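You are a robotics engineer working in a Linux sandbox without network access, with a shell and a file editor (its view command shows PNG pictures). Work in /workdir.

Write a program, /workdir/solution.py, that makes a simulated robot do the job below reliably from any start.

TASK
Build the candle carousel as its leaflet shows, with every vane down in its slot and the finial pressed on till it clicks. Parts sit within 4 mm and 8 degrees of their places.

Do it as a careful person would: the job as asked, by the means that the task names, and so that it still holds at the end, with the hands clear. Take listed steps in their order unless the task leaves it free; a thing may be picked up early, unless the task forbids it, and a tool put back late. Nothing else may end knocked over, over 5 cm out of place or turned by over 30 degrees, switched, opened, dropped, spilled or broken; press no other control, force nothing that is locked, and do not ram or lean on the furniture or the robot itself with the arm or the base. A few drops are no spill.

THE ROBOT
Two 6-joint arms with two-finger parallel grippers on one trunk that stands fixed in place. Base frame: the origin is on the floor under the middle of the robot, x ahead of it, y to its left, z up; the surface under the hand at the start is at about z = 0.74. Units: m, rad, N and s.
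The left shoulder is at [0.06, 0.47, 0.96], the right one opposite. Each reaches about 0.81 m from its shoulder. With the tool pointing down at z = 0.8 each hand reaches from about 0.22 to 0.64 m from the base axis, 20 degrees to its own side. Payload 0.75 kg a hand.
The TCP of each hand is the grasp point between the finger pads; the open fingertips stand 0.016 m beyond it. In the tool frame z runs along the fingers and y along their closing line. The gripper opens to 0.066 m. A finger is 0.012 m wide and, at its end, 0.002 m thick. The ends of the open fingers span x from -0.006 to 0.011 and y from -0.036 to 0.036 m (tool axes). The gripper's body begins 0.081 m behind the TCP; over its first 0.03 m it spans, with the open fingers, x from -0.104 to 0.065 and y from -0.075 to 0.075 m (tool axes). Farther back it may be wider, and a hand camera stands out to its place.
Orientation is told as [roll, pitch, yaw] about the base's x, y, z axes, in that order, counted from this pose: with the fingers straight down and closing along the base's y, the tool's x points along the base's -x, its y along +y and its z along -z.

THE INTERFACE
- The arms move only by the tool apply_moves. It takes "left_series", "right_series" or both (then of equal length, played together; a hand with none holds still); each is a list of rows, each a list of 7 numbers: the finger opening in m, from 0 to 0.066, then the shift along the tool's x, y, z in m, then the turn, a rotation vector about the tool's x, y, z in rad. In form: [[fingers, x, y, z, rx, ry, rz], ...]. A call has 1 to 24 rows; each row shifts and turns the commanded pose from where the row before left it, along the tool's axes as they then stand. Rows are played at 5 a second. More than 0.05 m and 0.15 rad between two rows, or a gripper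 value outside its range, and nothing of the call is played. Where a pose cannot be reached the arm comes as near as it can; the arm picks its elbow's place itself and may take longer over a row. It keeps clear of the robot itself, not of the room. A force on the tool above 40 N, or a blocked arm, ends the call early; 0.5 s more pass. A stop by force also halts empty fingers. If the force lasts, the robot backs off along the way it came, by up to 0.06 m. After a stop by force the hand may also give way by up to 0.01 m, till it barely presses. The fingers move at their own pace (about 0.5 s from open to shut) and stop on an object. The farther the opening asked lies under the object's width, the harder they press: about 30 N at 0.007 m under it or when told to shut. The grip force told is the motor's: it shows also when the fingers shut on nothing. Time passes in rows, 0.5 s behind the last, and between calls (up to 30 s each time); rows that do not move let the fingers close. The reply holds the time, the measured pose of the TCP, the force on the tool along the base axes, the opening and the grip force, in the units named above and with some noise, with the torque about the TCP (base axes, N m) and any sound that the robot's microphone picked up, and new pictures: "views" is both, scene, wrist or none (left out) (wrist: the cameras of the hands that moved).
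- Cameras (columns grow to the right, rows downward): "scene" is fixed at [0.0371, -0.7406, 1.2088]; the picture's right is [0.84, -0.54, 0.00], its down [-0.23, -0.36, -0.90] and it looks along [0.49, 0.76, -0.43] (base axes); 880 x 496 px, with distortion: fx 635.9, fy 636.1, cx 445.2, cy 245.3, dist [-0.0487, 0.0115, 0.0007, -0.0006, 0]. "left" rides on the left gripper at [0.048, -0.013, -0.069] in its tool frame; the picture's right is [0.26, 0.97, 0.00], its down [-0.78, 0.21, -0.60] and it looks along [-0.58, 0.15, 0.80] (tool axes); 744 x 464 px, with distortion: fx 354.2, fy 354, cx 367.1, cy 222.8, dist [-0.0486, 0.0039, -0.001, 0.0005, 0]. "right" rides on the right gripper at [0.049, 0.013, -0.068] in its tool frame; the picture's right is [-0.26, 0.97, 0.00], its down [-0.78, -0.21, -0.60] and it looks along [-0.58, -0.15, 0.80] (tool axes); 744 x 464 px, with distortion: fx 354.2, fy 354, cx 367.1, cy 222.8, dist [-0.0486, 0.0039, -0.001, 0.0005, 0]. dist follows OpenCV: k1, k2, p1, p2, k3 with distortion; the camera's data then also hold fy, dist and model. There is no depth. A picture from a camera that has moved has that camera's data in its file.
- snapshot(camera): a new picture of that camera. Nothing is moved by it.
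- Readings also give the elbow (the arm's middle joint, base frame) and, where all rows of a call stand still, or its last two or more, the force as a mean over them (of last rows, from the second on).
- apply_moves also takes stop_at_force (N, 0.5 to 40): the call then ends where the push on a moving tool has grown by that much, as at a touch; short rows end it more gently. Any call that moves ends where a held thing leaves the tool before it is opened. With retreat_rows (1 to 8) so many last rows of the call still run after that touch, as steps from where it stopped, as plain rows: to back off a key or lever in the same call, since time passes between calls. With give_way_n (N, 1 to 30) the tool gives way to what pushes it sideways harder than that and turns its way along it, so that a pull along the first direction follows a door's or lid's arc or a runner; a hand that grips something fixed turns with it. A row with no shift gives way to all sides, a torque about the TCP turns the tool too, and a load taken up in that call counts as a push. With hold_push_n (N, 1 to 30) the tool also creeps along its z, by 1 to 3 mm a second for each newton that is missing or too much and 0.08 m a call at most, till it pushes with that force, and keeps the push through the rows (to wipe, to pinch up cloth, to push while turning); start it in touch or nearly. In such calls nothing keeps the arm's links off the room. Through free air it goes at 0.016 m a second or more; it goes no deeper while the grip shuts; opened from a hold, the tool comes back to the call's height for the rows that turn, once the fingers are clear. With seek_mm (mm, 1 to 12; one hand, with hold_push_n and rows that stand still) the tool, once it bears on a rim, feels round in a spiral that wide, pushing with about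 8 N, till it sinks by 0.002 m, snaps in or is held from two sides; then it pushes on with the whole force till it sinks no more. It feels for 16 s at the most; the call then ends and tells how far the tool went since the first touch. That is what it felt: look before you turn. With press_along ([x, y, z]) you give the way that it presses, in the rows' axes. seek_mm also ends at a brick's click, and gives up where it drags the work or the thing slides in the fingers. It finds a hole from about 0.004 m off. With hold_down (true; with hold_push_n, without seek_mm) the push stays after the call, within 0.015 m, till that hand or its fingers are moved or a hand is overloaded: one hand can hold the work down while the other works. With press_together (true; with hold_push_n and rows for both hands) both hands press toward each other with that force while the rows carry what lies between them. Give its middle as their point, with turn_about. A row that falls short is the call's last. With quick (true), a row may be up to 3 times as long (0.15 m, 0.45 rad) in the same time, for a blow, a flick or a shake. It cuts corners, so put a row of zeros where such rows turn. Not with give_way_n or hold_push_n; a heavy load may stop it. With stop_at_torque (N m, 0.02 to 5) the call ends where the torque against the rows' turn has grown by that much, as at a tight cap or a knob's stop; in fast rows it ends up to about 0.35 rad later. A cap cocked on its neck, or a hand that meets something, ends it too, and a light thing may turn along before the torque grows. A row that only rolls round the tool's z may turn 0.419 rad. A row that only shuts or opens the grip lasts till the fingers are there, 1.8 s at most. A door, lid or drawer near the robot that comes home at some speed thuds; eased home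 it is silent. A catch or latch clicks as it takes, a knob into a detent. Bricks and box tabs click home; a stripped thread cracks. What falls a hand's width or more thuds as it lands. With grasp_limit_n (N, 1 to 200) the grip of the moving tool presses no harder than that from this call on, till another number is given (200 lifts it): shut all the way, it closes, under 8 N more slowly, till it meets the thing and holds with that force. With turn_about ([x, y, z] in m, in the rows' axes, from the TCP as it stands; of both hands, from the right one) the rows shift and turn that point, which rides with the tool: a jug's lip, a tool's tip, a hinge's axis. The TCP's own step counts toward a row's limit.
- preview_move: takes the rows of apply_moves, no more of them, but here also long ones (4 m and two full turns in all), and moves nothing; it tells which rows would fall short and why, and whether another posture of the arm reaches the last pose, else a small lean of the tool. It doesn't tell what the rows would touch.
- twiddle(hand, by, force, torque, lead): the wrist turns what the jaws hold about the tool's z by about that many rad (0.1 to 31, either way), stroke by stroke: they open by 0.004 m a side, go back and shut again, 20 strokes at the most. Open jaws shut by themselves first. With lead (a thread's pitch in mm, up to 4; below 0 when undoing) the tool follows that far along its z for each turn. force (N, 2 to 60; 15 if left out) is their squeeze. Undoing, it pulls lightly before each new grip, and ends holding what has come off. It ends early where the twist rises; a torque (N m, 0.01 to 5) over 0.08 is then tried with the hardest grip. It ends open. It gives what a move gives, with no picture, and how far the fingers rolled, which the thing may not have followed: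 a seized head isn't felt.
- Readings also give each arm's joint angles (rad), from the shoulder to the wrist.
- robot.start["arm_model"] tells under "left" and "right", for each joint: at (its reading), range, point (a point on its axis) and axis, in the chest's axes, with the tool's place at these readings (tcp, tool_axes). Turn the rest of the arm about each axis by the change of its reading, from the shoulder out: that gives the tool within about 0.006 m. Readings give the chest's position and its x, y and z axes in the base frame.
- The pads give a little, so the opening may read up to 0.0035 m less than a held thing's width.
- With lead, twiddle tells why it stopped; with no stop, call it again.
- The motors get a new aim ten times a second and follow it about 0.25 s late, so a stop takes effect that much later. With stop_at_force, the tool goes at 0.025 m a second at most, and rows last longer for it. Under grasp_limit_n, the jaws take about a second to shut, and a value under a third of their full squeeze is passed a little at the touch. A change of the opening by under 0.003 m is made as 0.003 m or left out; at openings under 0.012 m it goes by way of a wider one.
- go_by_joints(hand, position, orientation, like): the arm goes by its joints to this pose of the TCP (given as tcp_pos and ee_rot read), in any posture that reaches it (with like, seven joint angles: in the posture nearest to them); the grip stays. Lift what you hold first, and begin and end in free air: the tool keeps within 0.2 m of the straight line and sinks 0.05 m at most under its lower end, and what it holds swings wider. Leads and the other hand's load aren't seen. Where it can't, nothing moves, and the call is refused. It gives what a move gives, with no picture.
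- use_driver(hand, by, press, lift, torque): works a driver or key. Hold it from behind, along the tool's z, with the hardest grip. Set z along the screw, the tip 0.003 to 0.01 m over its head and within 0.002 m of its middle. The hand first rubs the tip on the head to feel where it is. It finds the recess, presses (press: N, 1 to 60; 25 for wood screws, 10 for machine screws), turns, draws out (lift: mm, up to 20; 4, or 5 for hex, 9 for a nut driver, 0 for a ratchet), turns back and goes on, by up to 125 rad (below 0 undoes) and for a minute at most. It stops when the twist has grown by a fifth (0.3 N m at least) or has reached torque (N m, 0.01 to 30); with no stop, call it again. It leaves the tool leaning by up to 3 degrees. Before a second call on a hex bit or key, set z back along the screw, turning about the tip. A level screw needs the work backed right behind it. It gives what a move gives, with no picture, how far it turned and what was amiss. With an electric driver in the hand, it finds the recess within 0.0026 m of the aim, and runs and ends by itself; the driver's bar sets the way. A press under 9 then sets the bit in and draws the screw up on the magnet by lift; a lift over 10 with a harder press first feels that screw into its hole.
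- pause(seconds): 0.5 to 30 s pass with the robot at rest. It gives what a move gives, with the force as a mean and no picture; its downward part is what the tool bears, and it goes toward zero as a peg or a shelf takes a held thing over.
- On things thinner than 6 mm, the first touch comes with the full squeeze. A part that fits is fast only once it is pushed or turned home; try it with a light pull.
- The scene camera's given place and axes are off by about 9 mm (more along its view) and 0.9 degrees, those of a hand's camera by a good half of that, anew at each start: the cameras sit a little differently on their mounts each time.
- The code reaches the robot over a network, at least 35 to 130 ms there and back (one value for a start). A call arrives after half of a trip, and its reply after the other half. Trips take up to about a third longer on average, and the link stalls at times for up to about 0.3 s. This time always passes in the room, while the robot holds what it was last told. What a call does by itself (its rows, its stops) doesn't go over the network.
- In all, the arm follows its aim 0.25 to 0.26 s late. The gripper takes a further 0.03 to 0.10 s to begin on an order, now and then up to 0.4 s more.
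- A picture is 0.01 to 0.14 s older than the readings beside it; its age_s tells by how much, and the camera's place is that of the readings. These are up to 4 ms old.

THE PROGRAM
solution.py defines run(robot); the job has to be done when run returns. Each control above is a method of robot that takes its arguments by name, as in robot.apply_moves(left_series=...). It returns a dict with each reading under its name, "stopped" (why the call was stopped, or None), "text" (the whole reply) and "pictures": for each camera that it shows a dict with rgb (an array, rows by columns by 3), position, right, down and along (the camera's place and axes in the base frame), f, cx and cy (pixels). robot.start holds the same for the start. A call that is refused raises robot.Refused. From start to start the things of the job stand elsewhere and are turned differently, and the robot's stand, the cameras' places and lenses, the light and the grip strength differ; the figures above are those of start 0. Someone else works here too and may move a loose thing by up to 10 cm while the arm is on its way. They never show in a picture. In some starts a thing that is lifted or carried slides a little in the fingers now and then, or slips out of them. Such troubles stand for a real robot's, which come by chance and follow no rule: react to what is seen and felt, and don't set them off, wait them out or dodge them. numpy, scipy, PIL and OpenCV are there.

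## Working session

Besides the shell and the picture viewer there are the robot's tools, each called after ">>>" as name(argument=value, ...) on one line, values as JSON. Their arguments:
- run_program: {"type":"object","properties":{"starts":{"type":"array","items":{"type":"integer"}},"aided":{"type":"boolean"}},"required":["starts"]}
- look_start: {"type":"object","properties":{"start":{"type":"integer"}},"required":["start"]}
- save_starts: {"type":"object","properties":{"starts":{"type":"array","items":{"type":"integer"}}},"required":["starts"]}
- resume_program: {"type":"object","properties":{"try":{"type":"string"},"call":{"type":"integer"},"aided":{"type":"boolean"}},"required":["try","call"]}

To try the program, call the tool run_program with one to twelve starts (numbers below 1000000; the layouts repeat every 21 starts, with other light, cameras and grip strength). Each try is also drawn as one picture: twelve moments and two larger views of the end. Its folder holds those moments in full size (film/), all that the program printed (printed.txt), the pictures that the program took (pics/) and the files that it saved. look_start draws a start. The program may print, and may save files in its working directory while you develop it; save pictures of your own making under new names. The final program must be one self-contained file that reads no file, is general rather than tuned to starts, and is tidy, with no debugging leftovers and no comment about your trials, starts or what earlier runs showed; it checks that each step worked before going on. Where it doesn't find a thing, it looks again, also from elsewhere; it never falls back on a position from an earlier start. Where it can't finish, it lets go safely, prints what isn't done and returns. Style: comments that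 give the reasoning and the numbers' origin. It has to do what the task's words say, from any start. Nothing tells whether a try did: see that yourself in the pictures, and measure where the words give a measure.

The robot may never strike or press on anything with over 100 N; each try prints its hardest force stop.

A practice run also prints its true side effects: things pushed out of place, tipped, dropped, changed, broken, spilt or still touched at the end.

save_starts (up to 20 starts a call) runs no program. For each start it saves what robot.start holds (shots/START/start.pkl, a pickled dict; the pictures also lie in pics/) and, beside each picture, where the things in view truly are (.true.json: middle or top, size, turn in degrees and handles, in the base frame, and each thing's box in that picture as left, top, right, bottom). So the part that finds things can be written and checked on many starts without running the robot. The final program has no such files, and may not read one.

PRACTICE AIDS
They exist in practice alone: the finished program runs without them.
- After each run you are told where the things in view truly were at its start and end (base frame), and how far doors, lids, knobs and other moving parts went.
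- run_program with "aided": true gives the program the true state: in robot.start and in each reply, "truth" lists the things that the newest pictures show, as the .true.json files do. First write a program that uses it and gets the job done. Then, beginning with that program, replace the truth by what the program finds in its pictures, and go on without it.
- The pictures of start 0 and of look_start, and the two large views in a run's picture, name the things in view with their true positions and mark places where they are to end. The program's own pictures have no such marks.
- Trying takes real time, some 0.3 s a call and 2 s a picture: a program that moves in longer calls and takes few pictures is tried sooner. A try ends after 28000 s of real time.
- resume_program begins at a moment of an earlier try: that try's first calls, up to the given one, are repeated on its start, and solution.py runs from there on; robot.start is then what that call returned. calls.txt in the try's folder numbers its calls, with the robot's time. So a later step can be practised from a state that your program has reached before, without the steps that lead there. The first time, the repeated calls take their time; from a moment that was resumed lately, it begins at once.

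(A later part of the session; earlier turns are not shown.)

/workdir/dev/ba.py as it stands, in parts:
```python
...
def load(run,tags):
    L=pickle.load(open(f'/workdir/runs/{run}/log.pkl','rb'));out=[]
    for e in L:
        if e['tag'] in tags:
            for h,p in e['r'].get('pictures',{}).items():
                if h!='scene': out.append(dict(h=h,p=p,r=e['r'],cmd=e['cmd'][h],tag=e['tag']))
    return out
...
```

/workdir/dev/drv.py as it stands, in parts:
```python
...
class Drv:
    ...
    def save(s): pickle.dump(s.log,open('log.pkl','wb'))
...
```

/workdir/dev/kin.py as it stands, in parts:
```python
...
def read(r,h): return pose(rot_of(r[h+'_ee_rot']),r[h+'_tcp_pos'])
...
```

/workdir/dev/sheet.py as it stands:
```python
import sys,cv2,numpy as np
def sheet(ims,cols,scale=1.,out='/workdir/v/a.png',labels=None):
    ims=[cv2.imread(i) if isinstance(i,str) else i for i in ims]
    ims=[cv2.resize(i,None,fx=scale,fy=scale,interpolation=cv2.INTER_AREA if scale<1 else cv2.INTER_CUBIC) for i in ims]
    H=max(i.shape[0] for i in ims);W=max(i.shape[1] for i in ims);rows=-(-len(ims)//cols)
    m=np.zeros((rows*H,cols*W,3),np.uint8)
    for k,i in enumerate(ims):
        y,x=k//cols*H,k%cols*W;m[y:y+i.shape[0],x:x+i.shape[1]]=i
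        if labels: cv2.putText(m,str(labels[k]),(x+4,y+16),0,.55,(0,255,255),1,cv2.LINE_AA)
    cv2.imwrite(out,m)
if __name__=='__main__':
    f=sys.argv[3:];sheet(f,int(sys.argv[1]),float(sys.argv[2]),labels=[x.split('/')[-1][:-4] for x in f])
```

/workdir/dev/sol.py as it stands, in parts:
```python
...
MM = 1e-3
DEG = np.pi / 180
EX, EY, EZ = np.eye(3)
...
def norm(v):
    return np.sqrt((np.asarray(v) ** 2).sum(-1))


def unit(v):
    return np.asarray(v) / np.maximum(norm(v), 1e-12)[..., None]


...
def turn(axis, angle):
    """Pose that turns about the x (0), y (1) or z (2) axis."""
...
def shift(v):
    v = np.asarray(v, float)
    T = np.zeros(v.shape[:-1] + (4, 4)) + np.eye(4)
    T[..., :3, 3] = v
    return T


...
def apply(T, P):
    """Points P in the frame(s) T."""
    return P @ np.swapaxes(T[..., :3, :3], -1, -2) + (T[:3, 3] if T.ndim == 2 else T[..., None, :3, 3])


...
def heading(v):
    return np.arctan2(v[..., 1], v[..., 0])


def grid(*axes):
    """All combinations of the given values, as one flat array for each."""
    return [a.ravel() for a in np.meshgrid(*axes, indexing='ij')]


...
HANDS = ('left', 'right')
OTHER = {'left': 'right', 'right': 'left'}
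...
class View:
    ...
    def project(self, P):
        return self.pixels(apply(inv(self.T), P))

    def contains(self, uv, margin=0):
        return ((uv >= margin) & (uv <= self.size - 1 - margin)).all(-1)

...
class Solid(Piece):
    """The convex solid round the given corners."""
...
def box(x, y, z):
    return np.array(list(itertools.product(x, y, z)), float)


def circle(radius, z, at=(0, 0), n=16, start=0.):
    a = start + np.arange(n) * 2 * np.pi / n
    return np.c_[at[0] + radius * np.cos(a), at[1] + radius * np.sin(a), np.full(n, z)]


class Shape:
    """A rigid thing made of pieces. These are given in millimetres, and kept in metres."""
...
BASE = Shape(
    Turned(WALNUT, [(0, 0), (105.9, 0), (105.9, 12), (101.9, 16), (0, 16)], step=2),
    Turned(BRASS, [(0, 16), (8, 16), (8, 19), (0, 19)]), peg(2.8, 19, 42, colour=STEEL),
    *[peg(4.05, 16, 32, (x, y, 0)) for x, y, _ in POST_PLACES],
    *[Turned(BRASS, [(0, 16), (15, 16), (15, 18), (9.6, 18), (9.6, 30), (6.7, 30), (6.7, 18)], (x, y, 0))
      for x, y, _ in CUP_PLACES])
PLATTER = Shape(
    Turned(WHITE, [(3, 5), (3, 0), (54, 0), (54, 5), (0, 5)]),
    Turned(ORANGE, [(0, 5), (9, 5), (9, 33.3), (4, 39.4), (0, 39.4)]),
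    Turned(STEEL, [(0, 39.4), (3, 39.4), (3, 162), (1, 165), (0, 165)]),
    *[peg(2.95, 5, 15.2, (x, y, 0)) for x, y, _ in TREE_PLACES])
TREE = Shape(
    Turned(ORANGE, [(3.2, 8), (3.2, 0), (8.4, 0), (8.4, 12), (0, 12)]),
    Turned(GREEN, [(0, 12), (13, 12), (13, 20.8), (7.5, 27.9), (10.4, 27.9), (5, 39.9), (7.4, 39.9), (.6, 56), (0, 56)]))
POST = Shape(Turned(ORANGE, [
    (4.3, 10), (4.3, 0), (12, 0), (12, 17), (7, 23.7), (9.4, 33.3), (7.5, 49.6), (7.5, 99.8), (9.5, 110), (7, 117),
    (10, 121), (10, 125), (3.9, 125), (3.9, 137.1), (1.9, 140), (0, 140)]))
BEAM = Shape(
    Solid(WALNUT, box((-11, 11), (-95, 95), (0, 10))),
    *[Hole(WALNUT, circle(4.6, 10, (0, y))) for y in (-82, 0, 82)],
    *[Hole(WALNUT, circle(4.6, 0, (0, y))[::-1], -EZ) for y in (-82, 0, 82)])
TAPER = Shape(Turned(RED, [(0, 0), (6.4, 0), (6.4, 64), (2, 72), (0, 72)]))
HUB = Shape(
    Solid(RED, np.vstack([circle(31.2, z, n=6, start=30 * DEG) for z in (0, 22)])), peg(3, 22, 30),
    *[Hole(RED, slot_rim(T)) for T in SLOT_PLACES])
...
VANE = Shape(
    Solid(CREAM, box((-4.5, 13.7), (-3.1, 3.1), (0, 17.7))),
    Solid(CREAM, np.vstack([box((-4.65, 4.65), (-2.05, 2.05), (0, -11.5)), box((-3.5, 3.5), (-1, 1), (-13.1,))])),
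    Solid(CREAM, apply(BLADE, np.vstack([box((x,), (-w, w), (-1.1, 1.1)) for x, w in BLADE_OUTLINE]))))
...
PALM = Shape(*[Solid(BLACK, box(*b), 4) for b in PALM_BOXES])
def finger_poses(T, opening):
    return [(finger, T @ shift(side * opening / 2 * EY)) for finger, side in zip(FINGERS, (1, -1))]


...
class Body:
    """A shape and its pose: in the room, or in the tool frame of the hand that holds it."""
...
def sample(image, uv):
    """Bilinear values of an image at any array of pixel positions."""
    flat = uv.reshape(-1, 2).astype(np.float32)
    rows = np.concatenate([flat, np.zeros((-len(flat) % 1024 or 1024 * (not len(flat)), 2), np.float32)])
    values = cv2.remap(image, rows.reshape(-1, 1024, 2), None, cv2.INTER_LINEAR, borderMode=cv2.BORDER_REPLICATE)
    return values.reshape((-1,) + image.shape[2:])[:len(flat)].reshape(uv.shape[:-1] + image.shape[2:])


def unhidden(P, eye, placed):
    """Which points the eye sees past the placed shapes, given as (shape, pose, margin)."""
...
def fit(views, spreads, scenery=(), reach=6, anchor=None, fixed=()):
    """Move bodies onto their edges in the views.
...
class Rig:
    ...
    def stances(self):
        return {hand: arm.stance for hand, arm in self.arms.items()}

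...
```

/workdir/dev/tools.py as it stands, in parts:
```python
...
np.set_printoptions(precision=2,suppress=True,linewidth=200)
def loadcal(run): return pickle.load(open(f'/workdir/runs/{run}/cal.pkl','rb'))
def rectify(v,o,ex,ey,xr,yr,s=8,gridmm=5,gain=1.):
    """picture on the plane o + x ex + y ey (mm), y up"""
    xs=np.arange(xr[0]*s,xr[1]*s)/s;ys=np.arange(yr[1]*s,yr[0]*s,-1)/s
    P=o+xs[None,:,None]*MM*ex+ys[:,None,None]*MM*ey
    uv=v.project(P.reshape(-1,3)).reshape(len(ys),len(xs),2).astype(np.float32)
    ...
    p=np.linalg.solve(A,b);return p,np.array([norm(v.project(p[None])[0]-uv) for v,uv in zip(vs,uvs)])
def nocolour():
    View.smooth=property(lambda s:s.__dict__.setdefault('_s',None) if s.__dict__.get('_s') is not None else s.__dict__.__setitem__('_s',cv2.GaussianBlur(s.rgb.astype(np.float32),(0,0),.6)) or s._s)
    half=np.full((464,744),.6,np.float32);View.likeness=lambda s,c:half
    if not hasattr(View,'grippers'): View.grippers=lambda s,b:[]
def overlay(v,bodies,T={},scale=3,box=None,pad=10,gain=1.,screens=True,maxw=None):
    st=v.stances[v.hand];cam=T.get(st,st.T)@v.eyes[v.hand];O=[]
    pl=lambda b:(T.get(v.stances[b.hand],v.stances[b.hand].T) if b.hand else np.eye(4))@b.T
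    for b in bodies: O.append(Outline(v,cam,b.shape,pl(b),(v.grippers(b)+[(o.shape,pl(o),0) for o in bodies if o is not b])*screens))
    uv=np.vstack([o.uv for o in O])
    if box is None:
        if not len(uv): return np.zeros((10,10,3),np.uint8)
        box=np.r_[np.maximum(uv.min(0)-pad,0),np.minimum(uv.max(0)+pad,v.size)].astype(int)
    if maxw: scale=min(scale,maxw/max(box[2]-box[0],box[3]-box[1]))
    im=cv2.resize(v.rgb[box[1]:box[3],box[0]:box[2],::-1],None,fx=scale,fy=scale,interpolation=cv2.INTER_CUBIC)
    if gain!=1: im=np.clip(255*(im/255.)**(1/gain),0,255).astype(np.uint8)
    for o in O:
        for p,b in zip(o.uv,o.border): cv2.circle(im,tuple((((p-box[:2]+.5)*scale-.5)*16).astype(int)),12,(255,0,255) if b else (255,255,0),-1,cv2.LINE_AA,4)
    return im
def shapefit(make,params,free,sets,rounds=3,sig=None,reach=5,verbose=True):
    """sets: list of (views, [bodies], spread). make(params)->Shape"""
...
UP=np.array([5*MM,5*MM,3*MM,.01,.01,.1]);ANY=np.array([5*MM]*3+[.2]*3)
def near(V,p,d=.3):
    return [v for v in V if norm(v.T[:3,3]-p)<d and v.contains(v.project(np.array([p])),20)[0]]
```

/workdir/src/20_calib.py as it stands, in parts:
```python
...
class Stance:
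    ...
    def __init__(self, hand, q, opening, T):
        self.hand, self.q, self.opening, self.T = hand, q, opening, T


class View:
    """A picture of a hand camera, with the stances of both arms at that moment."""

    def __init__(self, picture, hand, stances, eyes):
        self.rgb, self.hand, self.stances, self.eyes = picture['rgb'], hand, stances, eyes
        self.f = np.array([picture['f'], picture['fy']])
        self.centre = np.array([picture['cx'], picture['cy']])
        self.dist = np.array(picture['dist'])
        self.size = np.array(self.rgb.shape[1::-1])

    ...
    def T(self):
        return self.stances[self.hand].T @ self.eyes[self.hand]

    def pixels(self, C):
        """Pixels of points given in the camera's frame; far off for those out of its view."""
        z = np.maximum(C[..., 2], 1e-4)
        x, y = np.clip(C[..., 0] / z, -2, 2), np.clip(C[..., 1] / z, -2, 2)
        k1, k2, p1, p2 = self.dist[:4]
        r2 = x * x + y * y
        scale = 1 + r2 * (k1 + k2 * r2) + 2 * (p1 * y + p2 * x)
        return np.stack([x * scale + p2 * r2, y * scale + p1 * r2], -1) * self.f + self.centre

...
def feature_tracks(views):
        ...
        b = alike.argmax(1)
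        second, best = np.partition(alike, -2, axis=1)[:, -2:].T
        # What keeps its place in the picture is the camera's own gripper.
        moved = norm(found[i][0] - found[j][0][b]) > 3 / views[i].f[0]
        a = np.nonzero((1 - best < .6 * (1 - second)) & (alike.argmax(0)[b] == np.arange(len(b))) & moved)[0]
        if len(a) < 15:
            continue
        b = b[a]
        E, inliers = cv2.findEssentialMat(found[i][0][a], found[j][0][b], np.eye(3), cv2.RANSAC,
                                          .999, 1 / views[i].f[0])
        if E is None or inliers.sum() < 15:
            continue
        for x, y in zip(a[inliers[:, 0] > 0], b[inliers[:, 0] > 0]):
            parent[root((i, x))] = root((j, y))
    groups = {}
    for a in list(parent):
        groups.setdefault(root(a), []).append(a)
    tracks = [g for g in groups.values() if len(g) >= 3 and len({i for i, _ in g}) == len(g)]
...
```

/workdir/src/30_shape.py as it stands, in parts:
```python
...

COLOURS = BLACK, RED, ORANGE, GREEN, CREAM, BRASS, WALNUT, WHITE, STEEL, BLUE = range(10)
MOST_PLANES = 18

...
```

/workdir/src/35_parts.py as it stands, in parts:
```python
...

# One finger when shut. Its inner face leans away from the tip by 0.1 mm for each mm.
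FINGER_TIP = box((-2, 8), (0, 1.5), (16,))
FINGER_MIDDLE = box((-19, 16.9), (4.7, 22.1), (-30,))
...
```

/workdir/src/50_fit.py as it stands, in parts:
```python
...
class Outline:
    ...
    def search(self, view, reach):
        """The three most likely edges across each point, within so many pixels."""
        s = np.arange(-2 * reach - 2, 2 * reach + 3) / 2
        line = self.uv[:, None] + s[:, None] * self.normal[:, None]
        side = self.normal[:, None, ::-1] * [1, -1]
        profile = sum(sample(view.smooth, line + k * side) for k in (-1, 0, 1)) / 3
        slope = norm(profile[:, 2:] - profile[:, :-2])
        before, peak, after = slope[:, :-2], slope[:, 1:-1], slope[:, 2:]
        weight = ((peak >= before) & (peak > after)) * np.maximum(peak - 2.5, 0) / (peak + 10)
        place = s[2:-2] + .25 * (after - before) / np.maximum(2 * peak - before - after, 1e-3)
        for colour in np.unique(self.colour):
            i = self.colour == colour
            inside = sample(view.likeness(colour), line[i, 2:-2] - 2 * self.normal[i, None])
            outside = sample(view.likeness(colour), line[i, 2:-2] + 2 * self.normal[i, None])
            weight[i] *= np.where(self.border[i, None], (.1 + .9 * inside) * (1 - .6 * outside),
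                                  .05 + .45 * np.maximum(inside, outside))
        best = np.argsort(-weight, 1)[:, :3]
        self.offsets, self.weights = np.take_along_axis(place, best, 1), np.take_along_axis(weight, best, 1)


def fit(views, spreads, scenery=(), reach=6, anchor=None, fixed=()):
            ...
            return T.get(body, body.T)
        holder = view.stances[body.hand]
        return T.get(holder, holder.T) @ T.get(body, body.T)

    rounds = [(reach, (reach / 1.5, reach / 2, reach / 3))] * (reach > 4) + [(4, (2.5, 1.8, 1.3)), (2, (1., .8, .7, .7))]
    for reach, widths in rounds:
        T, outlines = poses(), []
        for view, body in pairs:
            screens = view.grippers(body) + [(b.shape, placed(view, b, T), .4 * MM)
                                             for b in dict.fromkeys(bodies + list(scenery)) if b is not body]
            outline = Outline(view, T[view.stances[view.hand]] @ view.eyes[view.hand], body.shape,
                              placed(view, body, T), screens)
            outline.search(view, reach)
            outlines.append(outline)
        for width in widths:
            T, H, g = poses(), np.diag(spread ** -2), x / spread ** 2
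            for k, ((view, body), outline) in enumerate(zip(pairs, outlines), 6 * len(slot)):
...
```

```bash
cd /workdir && python - <<'E'
s=open('src/20_calib.py').read()
s=s.replace('''np.eye(3), cv2.RANSAC,
                                          .999, 1 / views[i].f[0])''','''np.eye(3), cv2.USAC_FAST,
                                          .99, 1 / views[i].f[0], 200)''')
open('src/20_calib.py','w').write(s)
E
cat > dev/truthfit.py <<'E'
from tools import *
KIND={'carousel platter':PLATTER,'wooden tree':TREE,'turned post':POST,'cross beam':BEAM,'small taper':TAPER,'rotor hub':HUB,'rotor vane':VANE}
def guesses(t):
    sh=KIND.get(t['name'])
    if sh is None: return []
    c=np.array(t['centre']);y=t['yaw']*DEG;tl=t['tilt']*DEG
    if sh is VANE: R=[turn(2,y+f)@turn(0,s*tl) for s in (1,-1) for f in (0,np.pi)];mid=np.array([41.5,0,5])*MM
    else:
        mid=sh.middle;y+=np.pi/2*(sh in(BEAM,PLATTER))
        R=[turn(2,y)] if tl<.3 else [turn(2,y+a)@turn(0,tl) for a in np.arange(8)*np.pi/4]
        if sh is HUB: R=[turn(2,y+a) for a in (0,np.pi/6)]
    return [Body(sh,shift(c)@r@shift(-mid)) for r in R]
def grippers(s,body=None):
    out=[]
    for h,st in s.stances.items():
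        out+=[(f,T,.5*MM) for f,T in finger_poses(st.T,st.opening)]
        if h!=s.hand: out.append((PALM,st.T,2*MM))
    return out
def truth_bodies(V,tr):
    B=[]
    for t in tr:
        G=guesses(t)
        if not G: continue
        W=near(V,np.array(t['centre']),.45)[:8]
        if len(W)<2: continue
        for b in G: fit(W,{b:np.array([4*MM]*3+[.15]*3)},reach=8)
        B.append(max(G,key=lambda b:b.match))
    p=[t['centre'] for t in tr if t['name']=='turned post'];p=max(p,key=lambda c:c[1])
    b=Body(BASE,shift([p[0]+.11,p[1]+.172,.748]));fit(near(V,b.T[:3,3],.5),{b:UP},reach=10);B.append(b)
    return B
if __name__=='__main__':
    View.grippers=grippers;nocolour()
    for s in map(int,sys.argv[1:]):
        cal,V,tr=loadcal(f'008_start{s}')
        for v in V:
            o=v.stances[OTHER[v.hand]]
        B=truth_bodies(V,tr);print(s,np.array([b.match for b in B]),(B[-1].T[:3,3]*1e3).round(1),round(heading(B[-1].T[:3,0])/DEG,1),flush=True)
        names={id(v):k for k,v in KIND.items()};names[id(BASE)]='base'
        pickle.dump([(names[id(b.shape)],b.T,b.match) for b in B],open(f'runs/008_start{s}/bodies.pkl','wb'))
E
time (./py dev/truthfit.py 0 1 2 3 4 5 & sleep 1; ./py dev/truthfit.py 6 7 8 9 10 11; wait)
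```

```text
0 [0.89 0.82 0.75 0.9  0.86 0.94 0.87 0.81 0.8  0.82 1.   0.95 0.98 0.94 0.97 0.96] [533.5 -17.2 750.2] 0.2
6 [0.85 0.72 0.77 0.76 0.89 0.9  0.92 0.84 0.85 0.86 0.89 0.98 0.92 0.96 0.92 0.88 0.95] [438.4  84.2 748.3] 0.4
1 [0.92 0.97 0.69 0.68 0.85 0.9  0.89 0.85 0.85 0.79 0.83 0.98 0.83 0.95 0.99 0.89 0.92] [439.5 130.7 748.2] 0.1
7 [0.89 0.52 0.69 0.7  0.7  0.76 0.76 0.84 0.82 0.83 0.82 0.97 0.66 0.93 0.62 0.92 0.94] [480.9  30.7 746.6] 0.2
2 [0.91 0.75 0.68 0.78 0.9  0.87 0.98 0.85 0.85 0.92 0.85 0.97 0.95 0.94 0.96 0.92 0.96] [489.3  30.  747.5] -0.1
8 [0.93 0.7  0.67 0.9  0.85 0.95 0.82 0.82 0.83 0.86 0.98 0.92 0.91 0.38 0.93 0.93] [487.   34.1 747.9] 0.3
3 [0.91 0.74 0.72 0.68 0.9  0.87 0.97 0.83 0.84 0.88 0.84 0.96 0.88 0.91 0.94 0.97 0.93] [488.   30.9 748.1] 0.1
9 [0.9  0.62 0.66 0.71 0.9  0.83 0.96 0.84 0.83 0.82 0.83 0.94 0.94 0.89 0.94 0.9  0.93] [485.2  30.2 746.4] -0.1
4 [0.88 0.57 0.72 0.52 0.85 0.79 0.92 0.79 0.78 0.85 0.8  0.95 0.92 0.89 0.96 0.96 0.91] [488.4  28.7 746.8] -0.2
10 [0.9  0.49 0.75 0.6  0.88 0.91 0.96 0.82 0.82 0.88 0.86 0.9  0.98 0.91 0.94 0.95 0.95] [441.   80.4 749. ] 0.1
5 [0.92 0.69 0.68 0.87 0.83 0.88 0.95 0.84 0.79 0.87 0.95 0.98 0.93 0.97 0.92 0.96 0.95] [433.7  77.5 748.2] -0.3
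11 [0.94 0.63 0.7  0.68 0.88 0.86 0.93 0.83 0.86 0.86 0.95 0.96 0.95 0.93 0.89 0.9  0.95] [437.2 -72.5 748.7] -0.3
real	0m11.372s
user	0m20.690s
sys	0m0.223s
```

```bash
cd /workdir && cat > dev/colours.py <<'E'
from truthfit import *
KIND['base']=BASE
def bodies(s): return [Body(KIND[n],T) for n,T,m in pickle.load(open(f'runs/008_start{s}/bodies.pkl','rb')) if m>.6]
if __name__=='__main__':
  D=[];M=[]
  for s in range(12):
    cal,V,tr=loadcal(f'008_start{s}');B=bodies(s);c=B[-1].T[:3,3]
    for i,v in enumerate(V):
        eye=v.T[:3,3];scr=grippers(v)+[(b.shape,b.T,-.2*MM) for b in B]
        x,y=grid(np.arange(-.18,.14,.01),np.arange(-.33,.33,.01));P=c+np.c_[x,y,0*x];P=P[v.contains(v.project(P),2)];P=P[unhidden(P,eye,scr)]
        m=sample(v.rgb,v.project(P)).astype(float);m=m[m[:,2]>1.1*m[:,0]]
        if len(m)<30: print('few',s,i);continue
        ref=np.median(m,0);M.append([s,i,*ref]);D.append(np.c_[m,np.tile(ref,(len(m),1)),np.full(len(m),BLUE),np.full(len(m),s)][::5])
        x,y=grid(np.arange(.16,.19,.01),np.arange(-.2,.2,.01));P=c+np.c_[x,y,0*x-.008];P=P[v.contains(v.project(P),2)];P=P[unhidden(P,eye,scr)]
        m=sample(v.rgb,v.project(P)).astype(float);D.append(np.c_[m,np.tile(ref,(len(m),1)),np.full(len(m),10),np.full(len(m),s)])
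        for b in B+[Body(f,T) for f,T in finger_poses(v.stances[v.hand].T,.066)]:
            S=b.shape.skin[::3 if b.shape not in (BASE,PLATTER) else 1];P=apply(b.T,S[:,:3]);n=S[:,3:6]@b.T[:3,:3].T
            ok=v.contains(v.project(P),2)&((unit(eye-P)*n).sum(1)>.6)&((norm(P-eye)<.3));ok[ok]=unhidden(P[ok]+n[ok]*.001,eye,scr)
            if ok.any(): m=sample(v.rgb,v.project(P[ok])).astype(float);D.append(np.c_[m,np.tile(ref,(len(m),1)),S[ok,6],np.full(len(m),s)])
  D=np.vstack(D);M=np.array(M);np.save('/tmp/col.npy',D)
  for s in range(12):
    for h in (0,1):
        m=M[(M[:,0]==s)&(M[:,1]%2==h),2:];L=np.log(m);ch=np.c_[L[:,0]-L[:,1],L[:,2]-L[:,1]];print(s,h,np.median(m,0),m[:,1].min(),m[:,1].max(),ch.mean(0),ch.std(0))
  print(np.bincount(D[:,6].astype(int)))
E
./py dev/colours.py
```

```text
0 0 [ 86.5 107.  122. ] 91.0 113.5 [-0.21  0.13] [0.01 0.  ]
0 1 [122.5  149.   170.25] 143.0 166.5 [-0.2   0.14] [0.01 0.01]
1 0 [110.  132.  149.5] 116.0 143.0 [-0.17  0.13] [0.01 0.  ]
1 1 [115.  136.  152.5] 126.0 148.0 [-0.17  0.12] [0.01 0.  ]
2 0 [111.5  140.75 163.75] 129.0 156.0 [-0.23  0.15] [0.01 0.  ]
2 1 [119.5 143.  159.5] 128.0 173.0 [-0.18  0.11] [0.01 0.  ]
3 0 [108.5 129.  143. ] 113.0 156.0 [-0.18  0.11] [0.01 0.  ]
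3 1 [114. 135. 150.] 123.0 153.0 [-0.17  0.1 ] [0.01 0.01]
4 0 [104. 128. 147.] 108.0 140.0 [-0.21  0.14] [0.   0.01]
4 1 [ 96. 115. 134.] 105.0 141.0 [-0.18  0.14] [0.01 0.01]
5 0 [105. 124. 136.] 117.0 134.0 [-0.17  0.1 ] [0.   0.01]
5 1 [102. 123. 139.] 111.0 161.0 [-0.19  0.12] [0.01 0.01]
6 0 [100.5 132.  152.5] 125.0 153.0 [-0.27  0.15] [0.01 0.  ]
6 1 [109.  131.5 147.5] 117.0 157.0 [-0.18  0.11] [0.01 0.01]
7 0 [111. 132. 150.] 123.0 140.0 [-0.18  0.13] [0.01 0.01]
7 1 [105. 132. 158.] 114.0 145.0 [-0.23  0.18] [0.01 0.01]
8 0 [100.  119.  135.5] 112.0 124.0 [-0.18  0.13] [0.01 0.  ]
8 1 [118.  147.5 171.5] 134.0 160.0 [-0.22  0.15] [0.01 0.01]
9 0 [121.5 143.5 161. ] 128.0 155.0 [-0.17  0.11] [0.01 0.  ]
9 1 [ 97.  117.  132.5] 114.0 136.0 [-0.19  0.12] [0.01 0.01]
10 0 [108.5 126.  139.5] 111.0 137.0 [-0.15  0.1 ] [0.01 0.  ]
10 1 [108.5 117.  126.5] 110.0 141.0 [-0.08  0.07] [0.01 0.01]
11 0 [101.  120.  134.5] 110.0 126.0 [-0.17  0.11] [0.01 0.  ]
11 1 [108.   115.75 123.  ] 111.0 130.5 [-0.07  0.06] [0.01 0.  ]
[ 5830   110  1230    25   276   127   747     0   360 31218 12448]
```

```bash
cd /workdir && sed -i 's/(norm(P-eye)<.3)/(norm(P-eye)<.5)/; s/S=b.shape.skin\[::3 if b.shape not in (BASE,PLATTER) else 1\]/S=b.shape.skin[::3 if b.shape in (POST,BEAM,*FINGERS) else 1]/; s/>.6)&((norm/>.4)\&((norm/' dev/colours.py && ./py dev/colours.py | tail -1 && cat > /tmp/a.py <<'E'
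from tools import *
D=np.load('/tmp/col.npy');rng=np.random.default_rng(0)
N=(D[:,:3]+8)/(D[:,3:6]+8)*(np.array([108,130,148])+8);L=np.log(N);F=np.c_[L.mean(1),L[:,0]-L[:,1],L[:,1]-L[:,2]]
col=[(0,0,0),(0,0,255),(0,140,255),(0,160,0),(150,220,220),(0,200,255),(40,60,120),(255,0,255),(128,128,128),(255,100,0),(200,255,100)]
ims=[np.full((700,750,3),255,np.uint8) for _ in range(2)]
for c in range(11):
    f=F[D[:,6]==c];print(c,len(f),np.median(f,0),1.48*np.median(abs(f-np.median(f,0)),0),np.percentile(f[:,0],[5,95]))
I=np.concatenate([rng.choice(np.nonzero(D[:,6]==c)[0],1500) for c in range(11)]);rng.shuffle(I)
for i in I:
    cv2.circle(ims[0],(int((F[i,1]+.8)*330),int(700-(F[i,2]+.35)*400)),1,col[int(D[i,6])],-1)
    cv2.circle(ims[1],(int((F[i,0]-2.8)*250),int(700-(F[i,2]+.35)*400)),1,col[int(D[i,6])],-1)
sheet(ims,2)
E
./py /tmp/a.py
```

```text
[ 15260  46481  19357  19117  70582  30655 183094  74121   7548  31218  12448]
0 15260 [3.99 0.05 0.06] [0.31 0.04 0.05] [3.44 4.65]
1 46481 [4.63 0.89 0.08] [0.29 0.23 0.05] [3.84 4.9 ]
2 19357 [4.64 0.34 0.44] [0.23 0.05 0.08] [4.21 5.  ]
3 19117 [ 4.39 -0.46  0.39] [0.17 0.1  0.06] [4.06 4.8 ]
4 70582 [5.33 0.1  0.27] [0.14 0.04 0.05] [4.9  5.47]
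5 30655 [4.58 0.3  0.88] [0.42 0.09 0.3 ] [3.72 5.18]
6 183094 [4.57 0.29 0.19] [0.12 0.05 0.05] [4.24 4.72]
7 74121 [5.47 0.03 0.06] [0.06 0.02 0.02] [5.27 5.56]
8 7548 [4.85 0.08 0.07] [0.32 0.07 0.07] [4.18 5.29]
9 31218 [ 4.91 -0.17 -0.12] [0.07 0.02 0.01] [4.61 4.99]
10 12448 [5.39 0.05 0.09] [0.06 0.01 0.01] [5.   5.47]
```

View /workdir/v/a.png

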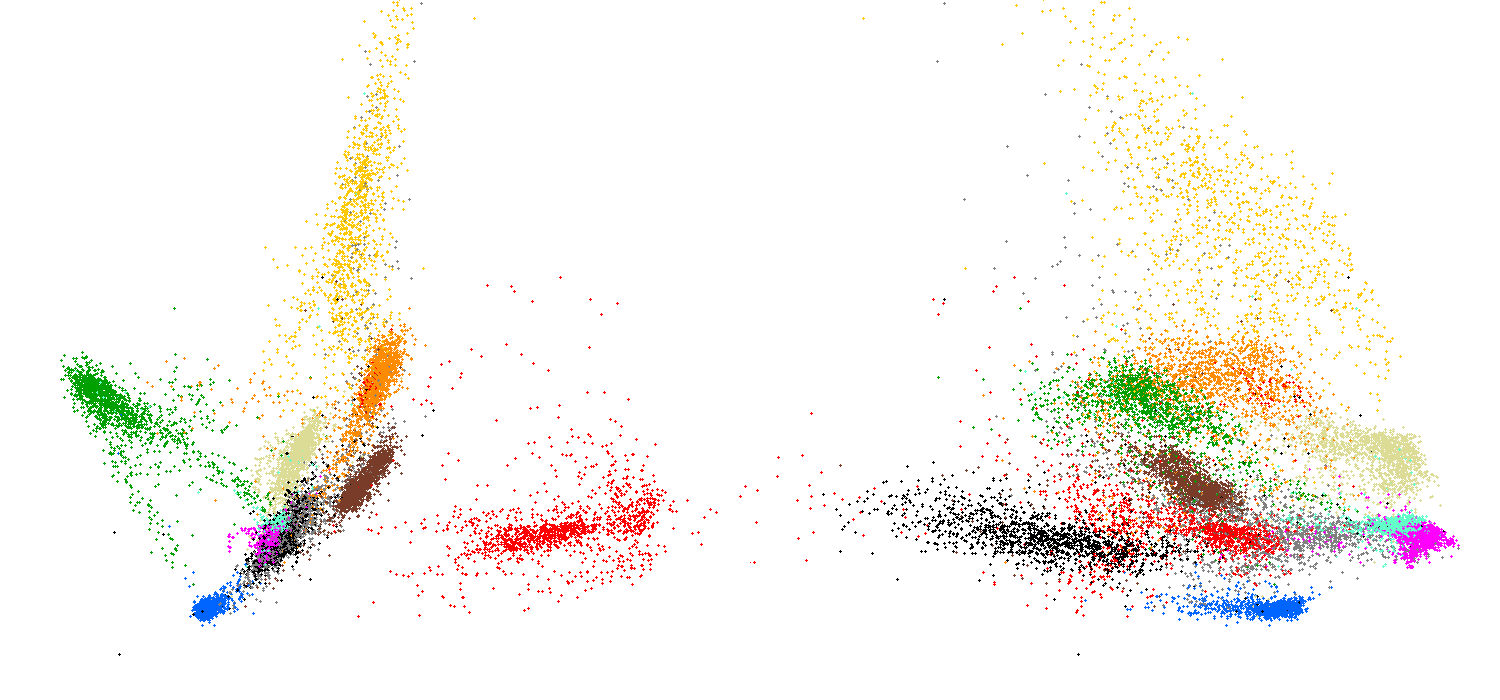

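```bash
cd /workdir && cat > src/15_colour.py <<'E'
# ---------------------------------------------------------------------------------------------
# Colours
# ---------------------------------------------------------------------------------------------

COLOURS = BLACK, RED, ORANGE, GREEN, CREAM, BRASS, WALNUT, WHITE, STEEL, BLUE = range(10)
MAT_RGB = np.array([90., 108, 123])
# Mean and spread of each material's tone, measured in pictures in which the mat has MAT_RGB.
TONES = np.array([
    [3.65, .05, .06, .40, .06, .07], [4.30, .88, .10, .40, .24, .10], [4.55, .33, .43, .28, .06, .09],
    [4.20, -.42, .36, .25, .13, .10], [5.08, .10, .27, .18, .045, .06], [4.45, .28, .95, .45, .10, .28],
    [4.32, .29, .20, .22, .055, .055], [5.24, .04, .08, .14, .03, .03], [4.60, .08, .07, .28, .06, .06],
    [4.68, -.17, -.12, .20, .04, .03]])


def tone(rgb):
    """Brightness, red over green and green over blue, all as logarithms."""
    r, g, b = np.moveaxis(np.log(rgb + np.float32(7)), -1, 0)
    return np.stack([(r + g + b) / 3, r - g, g - b], -1)


def colour_table():
    """The chance (0 to 255) of each material for 64 steps of red, green and blue."""
    tones = tone(np.stack(grid(*[np.arange(1.5, 256, 4, np.float32)] * 3), -1))
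    fit = np.stack([(1 + (((tones - t[:3]) / t[3:]) ** 2).sum(1) / 8) ** -5.5 / t[3:].prod() ** .5 for t in TONES], -1)
    return (255 * fit / (fit.sum(1, keepdims=True) + .02)).astype(np.uint8)


COLOUR_TABLE = colour_table()


def colour_index(rgb):
    steps = rgb.astype(np.int32) >> 2
    return steps[..., 0] << 12 | steps[..., 1] << 6 | steps[..., 2]


def likeness(rgb, colour):
    return COLOUR_TABLE[colour_index(rgb), colour] / 255


def mat_gain(rgb):
    """Factors that undo a picture's exposure and colour cast; None if it shows too little mat."""
    pixels = rgb[::4, ::4].reshape(-1, 3)
    bright, red, green = tone(pixels).T
    pixels = pixels[(abs(bright - 4.9) < .4) & (abs(red + .17) < .14) & (abs(green + .12) < .09)]
    return MAT_RGB / np.median(pixels, 0) if len(pixels) > 600 else None
E
python - <<'E'
s=open('/workdir/src/30_shape.py').read()
s=s.replace("COLOURS = BLACK, RED, ORANGE, GREEN, CREAM, BRASS, WALNUT, WHITE, STEEL, BLUE = range(10)\n","")
open('/workdir/src/30_shape.py','w').write(s)
s=open('/workdir/src/20_calib.py').read()
s=s.replace('''    def __init__(self, picture, hand, stances, eyes):
        self.rgb, self.hand, self.stances, self.eyes = picture['rgb'], hand, stances, eyes
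''','''    def __init__(self, picture, hand, stances, eyes, gain):
        self.rgb, self.hand, self.stances, self.eyes = picture['rgb'], hand, stances, eyes
        own = mat_gain(self.rgb)
        self.gain = gain if own is None else own
''')
s=s.replace('''    def pixels(self, C):''','''    @cached_property
    def smooth(self):
        return np.minimum(cv2.GaussianBlur(np.float32(self.rgb * self.gain), (0, 0), .6) + .5, 255).astype(np.uint8)

    def grippers(self):
        """What of the robot may be in the way, as (shape, pose, margin)."""
        other = self.stances[OTHER[self.hand]]
        return [(PALM, other.T, 2 * MM)] + [(finger, T, .7 * MM) for stance in self.stances.values()
                                            for finger, T in finger_poses(stance.T, stance.opening)]

    def pixels(self, C):''')
open('/workdir/src/20_calib.py','w').write(s)
s=open('/workdir/src/50_fit.py').read()
s=s.replace("profile = sum(sample(view.smooth, line + k * side) for k in (-1, 0, 1)) / 3","profile = np.mean([sample(view.smooth, line + k * side) for k in (-1, 0, 1)], 0)")
old=s[s.index("        for colour in np.unique(self.colour):"):s.index("        best = np.argsort(-weight")]
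s=s.replace(old,'''        # A border has the shape's colour on its inner side, and mostly another one outside.
        alike = likeness(profile, self.colour[:, None])
        inside, outside = alike[:, :-8], alike[:, 8:]
        weight *= np.where(self.border[:, None], (.15 + .85 * inside) * (1 - .5 * outside),
                           .05 + .45 * np.maximum(inside, outside))
''')
s=s.replace("s = np.arange(-2 * reach - 2, 2 * reach + 3) / 2","s = np.arange(-2 * reach - 4, 2 * reach + 5) / 2")
s=s.replace("slope = norm(profile[:, 2:] - profile[:, :-2])","slope = norm(profile[:, 4:-2] - profile[:, 2:-4])")
s=s.replace("place = s[2:-2] +","place = s[4:-4] +").replace("view.grippers(body)","view.grippers()")
open('/workdir/src/50_fit.py','w').write(s)
s=open('/workdir/dev/tools.py').read()
s=s.replace("def loadcal(run): return pickle.load(open(f'/workdir/runs/{run}/cal.pkl','rb'))","""def loadcal(run):
    r=pickle.load(open(f'/workdir/runs/{run}/cal.pkl','rb'));g={h:np.ones(3) for h in HANDS}
    for v in r[1]:
        own=mat_gain(v.rgb);v.gain=g[v.hand]=g[v.hand] if own is None else own
    return r""").replace("v.grippers(b)","v.grippers()")
i=s.index('def nocolour');j=s.index('def overlay');s=s[:i]+s[j:]
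open('/workdir/dev/tools.py','w').write(s)
E
cat > /tmp/a.py <<'E'
from tools import *
ims=[]
pal=np.array([(0,0,0),(0,0,255),(0,140,255),(0,160,0),(120,255,200),(0,220,255),(40,60,120),(255,255,255),(128,128,128),(255,100,0)])
for run,i in (('008_start10',11),('008_start0',6),('008_start6',14),('008_start11',3)):
    cal,V,tr=loadcal(run);v=V[i];p=COLOUR_TABLE[colour_index(v.smooth)]/255
    ims+=[v.smooth[...,::-1],(p@pal+(1-p.sum(-1,keepdims=True))*np.array([255,0,255])).astype(np.uint8)]
sheet(ims,4,.55)
for s in range(12):
    cal,V,tr=loadcal(f'008_start{s}');G=np.array([np.log(v.gain/v.gain.mean()) for v in V]);print(s,sum(mat_gain(v.rgb) is None for v in V),np.ptp(G[::2],axis=0).max().round(3),np.ptp(G[1::2],axis=0).max().round(3),end=' | ')
E
./py /tmp/a.py
```

```text
0 0 0.016 0.019 | 1 0 0.012 0.02 | 2 0 0.018 0.022 | 3 0 0.021 0.023 | 4 0 0.018 0.029 | 5 0 0.012 0.018 | 6 0 0.009 0.025 | 7 0 0.009 0.017 | 8 0 0.011 0.019 | 9 0 0.014 0.024 | 10 0 0.011 0.029 | 11 0 0.012 0.018 | 
```

View /workdir/v/a.png

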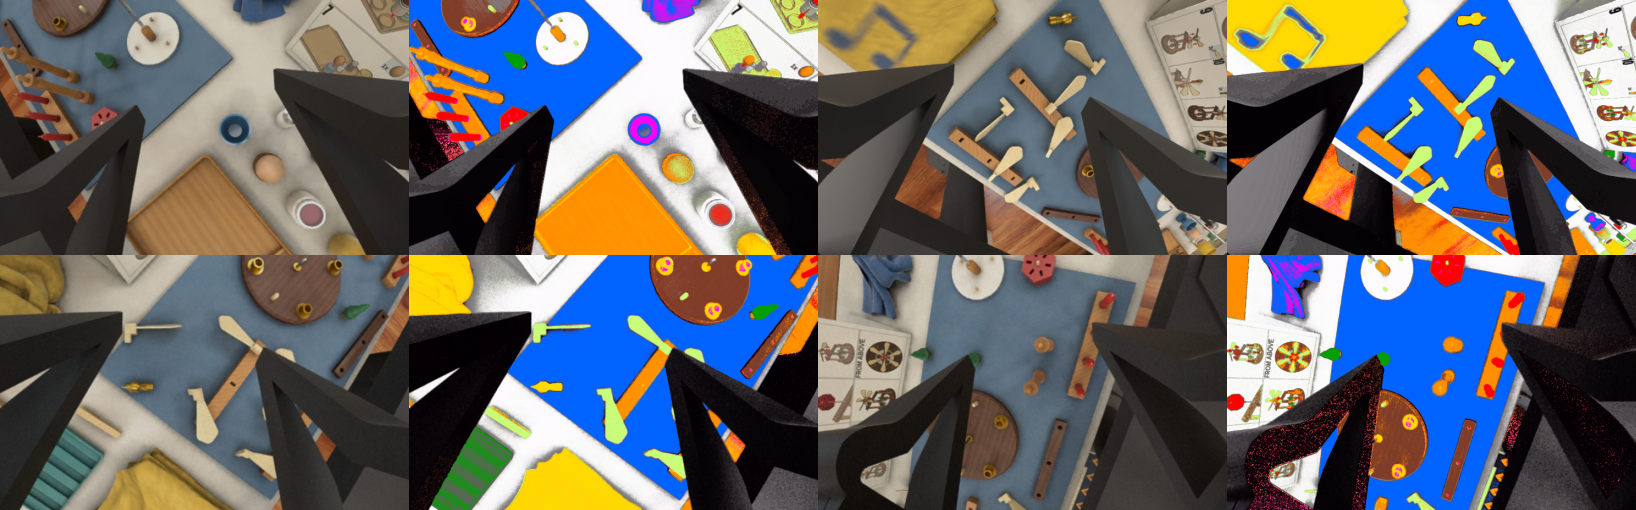

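```bash
cd /workdir && cat > /tmp/a.py <<'E'
from tools import *
cal,V,tr=loadcal('008_start3');o=np.array([0,0,.764])
sheet([rectify(V[i],o,EY*-1,EX,xr,yr,s=2,gridmm=25) for i,xr,yr in ((2,(-400,-100),(240,560)),(14,(-400,-100),(240,560)),(3,(100,400),(240,560)))],3)
E
./py /tmp/a.py
```

```text
(no output)
```

View /workdir/v/a.png

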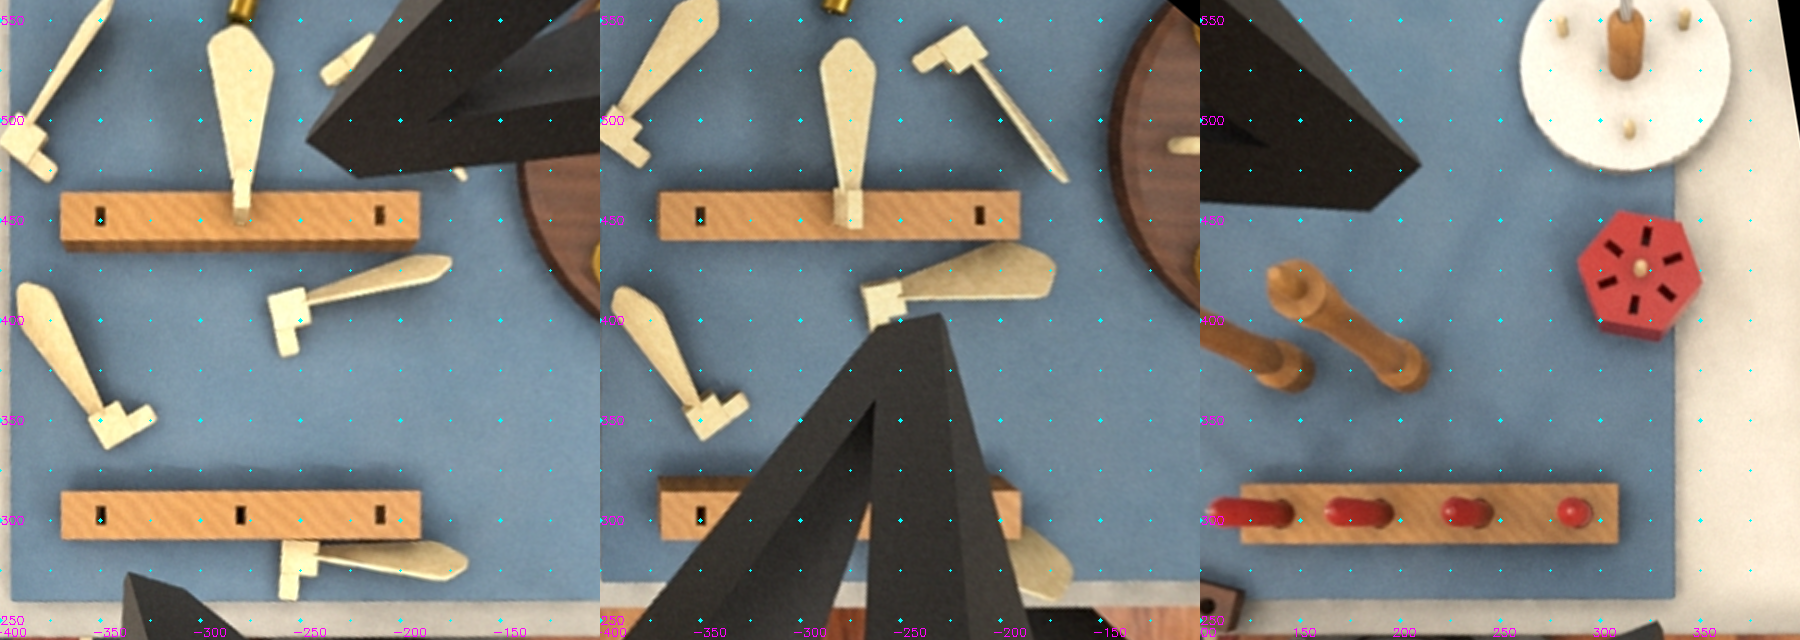

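```bash
cd /workdir && cat > /tmp/a.py <<'E'
from tools import *
cal,V,tr=loadcal('008_start3')
mk=lambda p:Shape(Solid(ORANGE,box((-p['w']/2,p['w']/2),(-p['l']/2,p['l']/2),(0,p['h'])),2.5))
S=np.array([3*MM,3*MM,.5*MM,.002,.002,.02])
shapefit(mk,dict(w=24,l=180,h=16),'wlh',[(near(V,[.45,.28,.76],.45),[Body(None,shift([.4525,.28,.748])),Body(None,shift([.3025,.28,.748]))],S)])
shapefit(mk,dict(w=30,l=190,h=14),'wlh',[(near(V,[.3,-.21,.76],.45),[Body(None,shift([.303,-.215,.748]))],S)])
E
./py /tmp/a.py
cat >> src/35_parts.py <<'E'
E
python - <<'E'
s=open('/workdir/src/35_parts.py').read()
s=s.replace('''
# One finger when shut.''','''VANE_RACK = Shape(Solid(ORANGE, box((-12, 12), (-90, 90), (0, 16)), 2))
TAPER_RACK = Shape(Solid(ORANGE, box((-15, 15), (-95, 95), (0, 12)), 2))

# One finger when shut.''')
open('/workdir/src/35_parts.py','w').write(s)
E
```

```text
med px 0.13 w=23.79(0.07) l=179.15(0.19) h=15.51(0.16)
med px 0.06 w=29.96(0.12) l=189.89(0.32) h=13.35(0.28)
```

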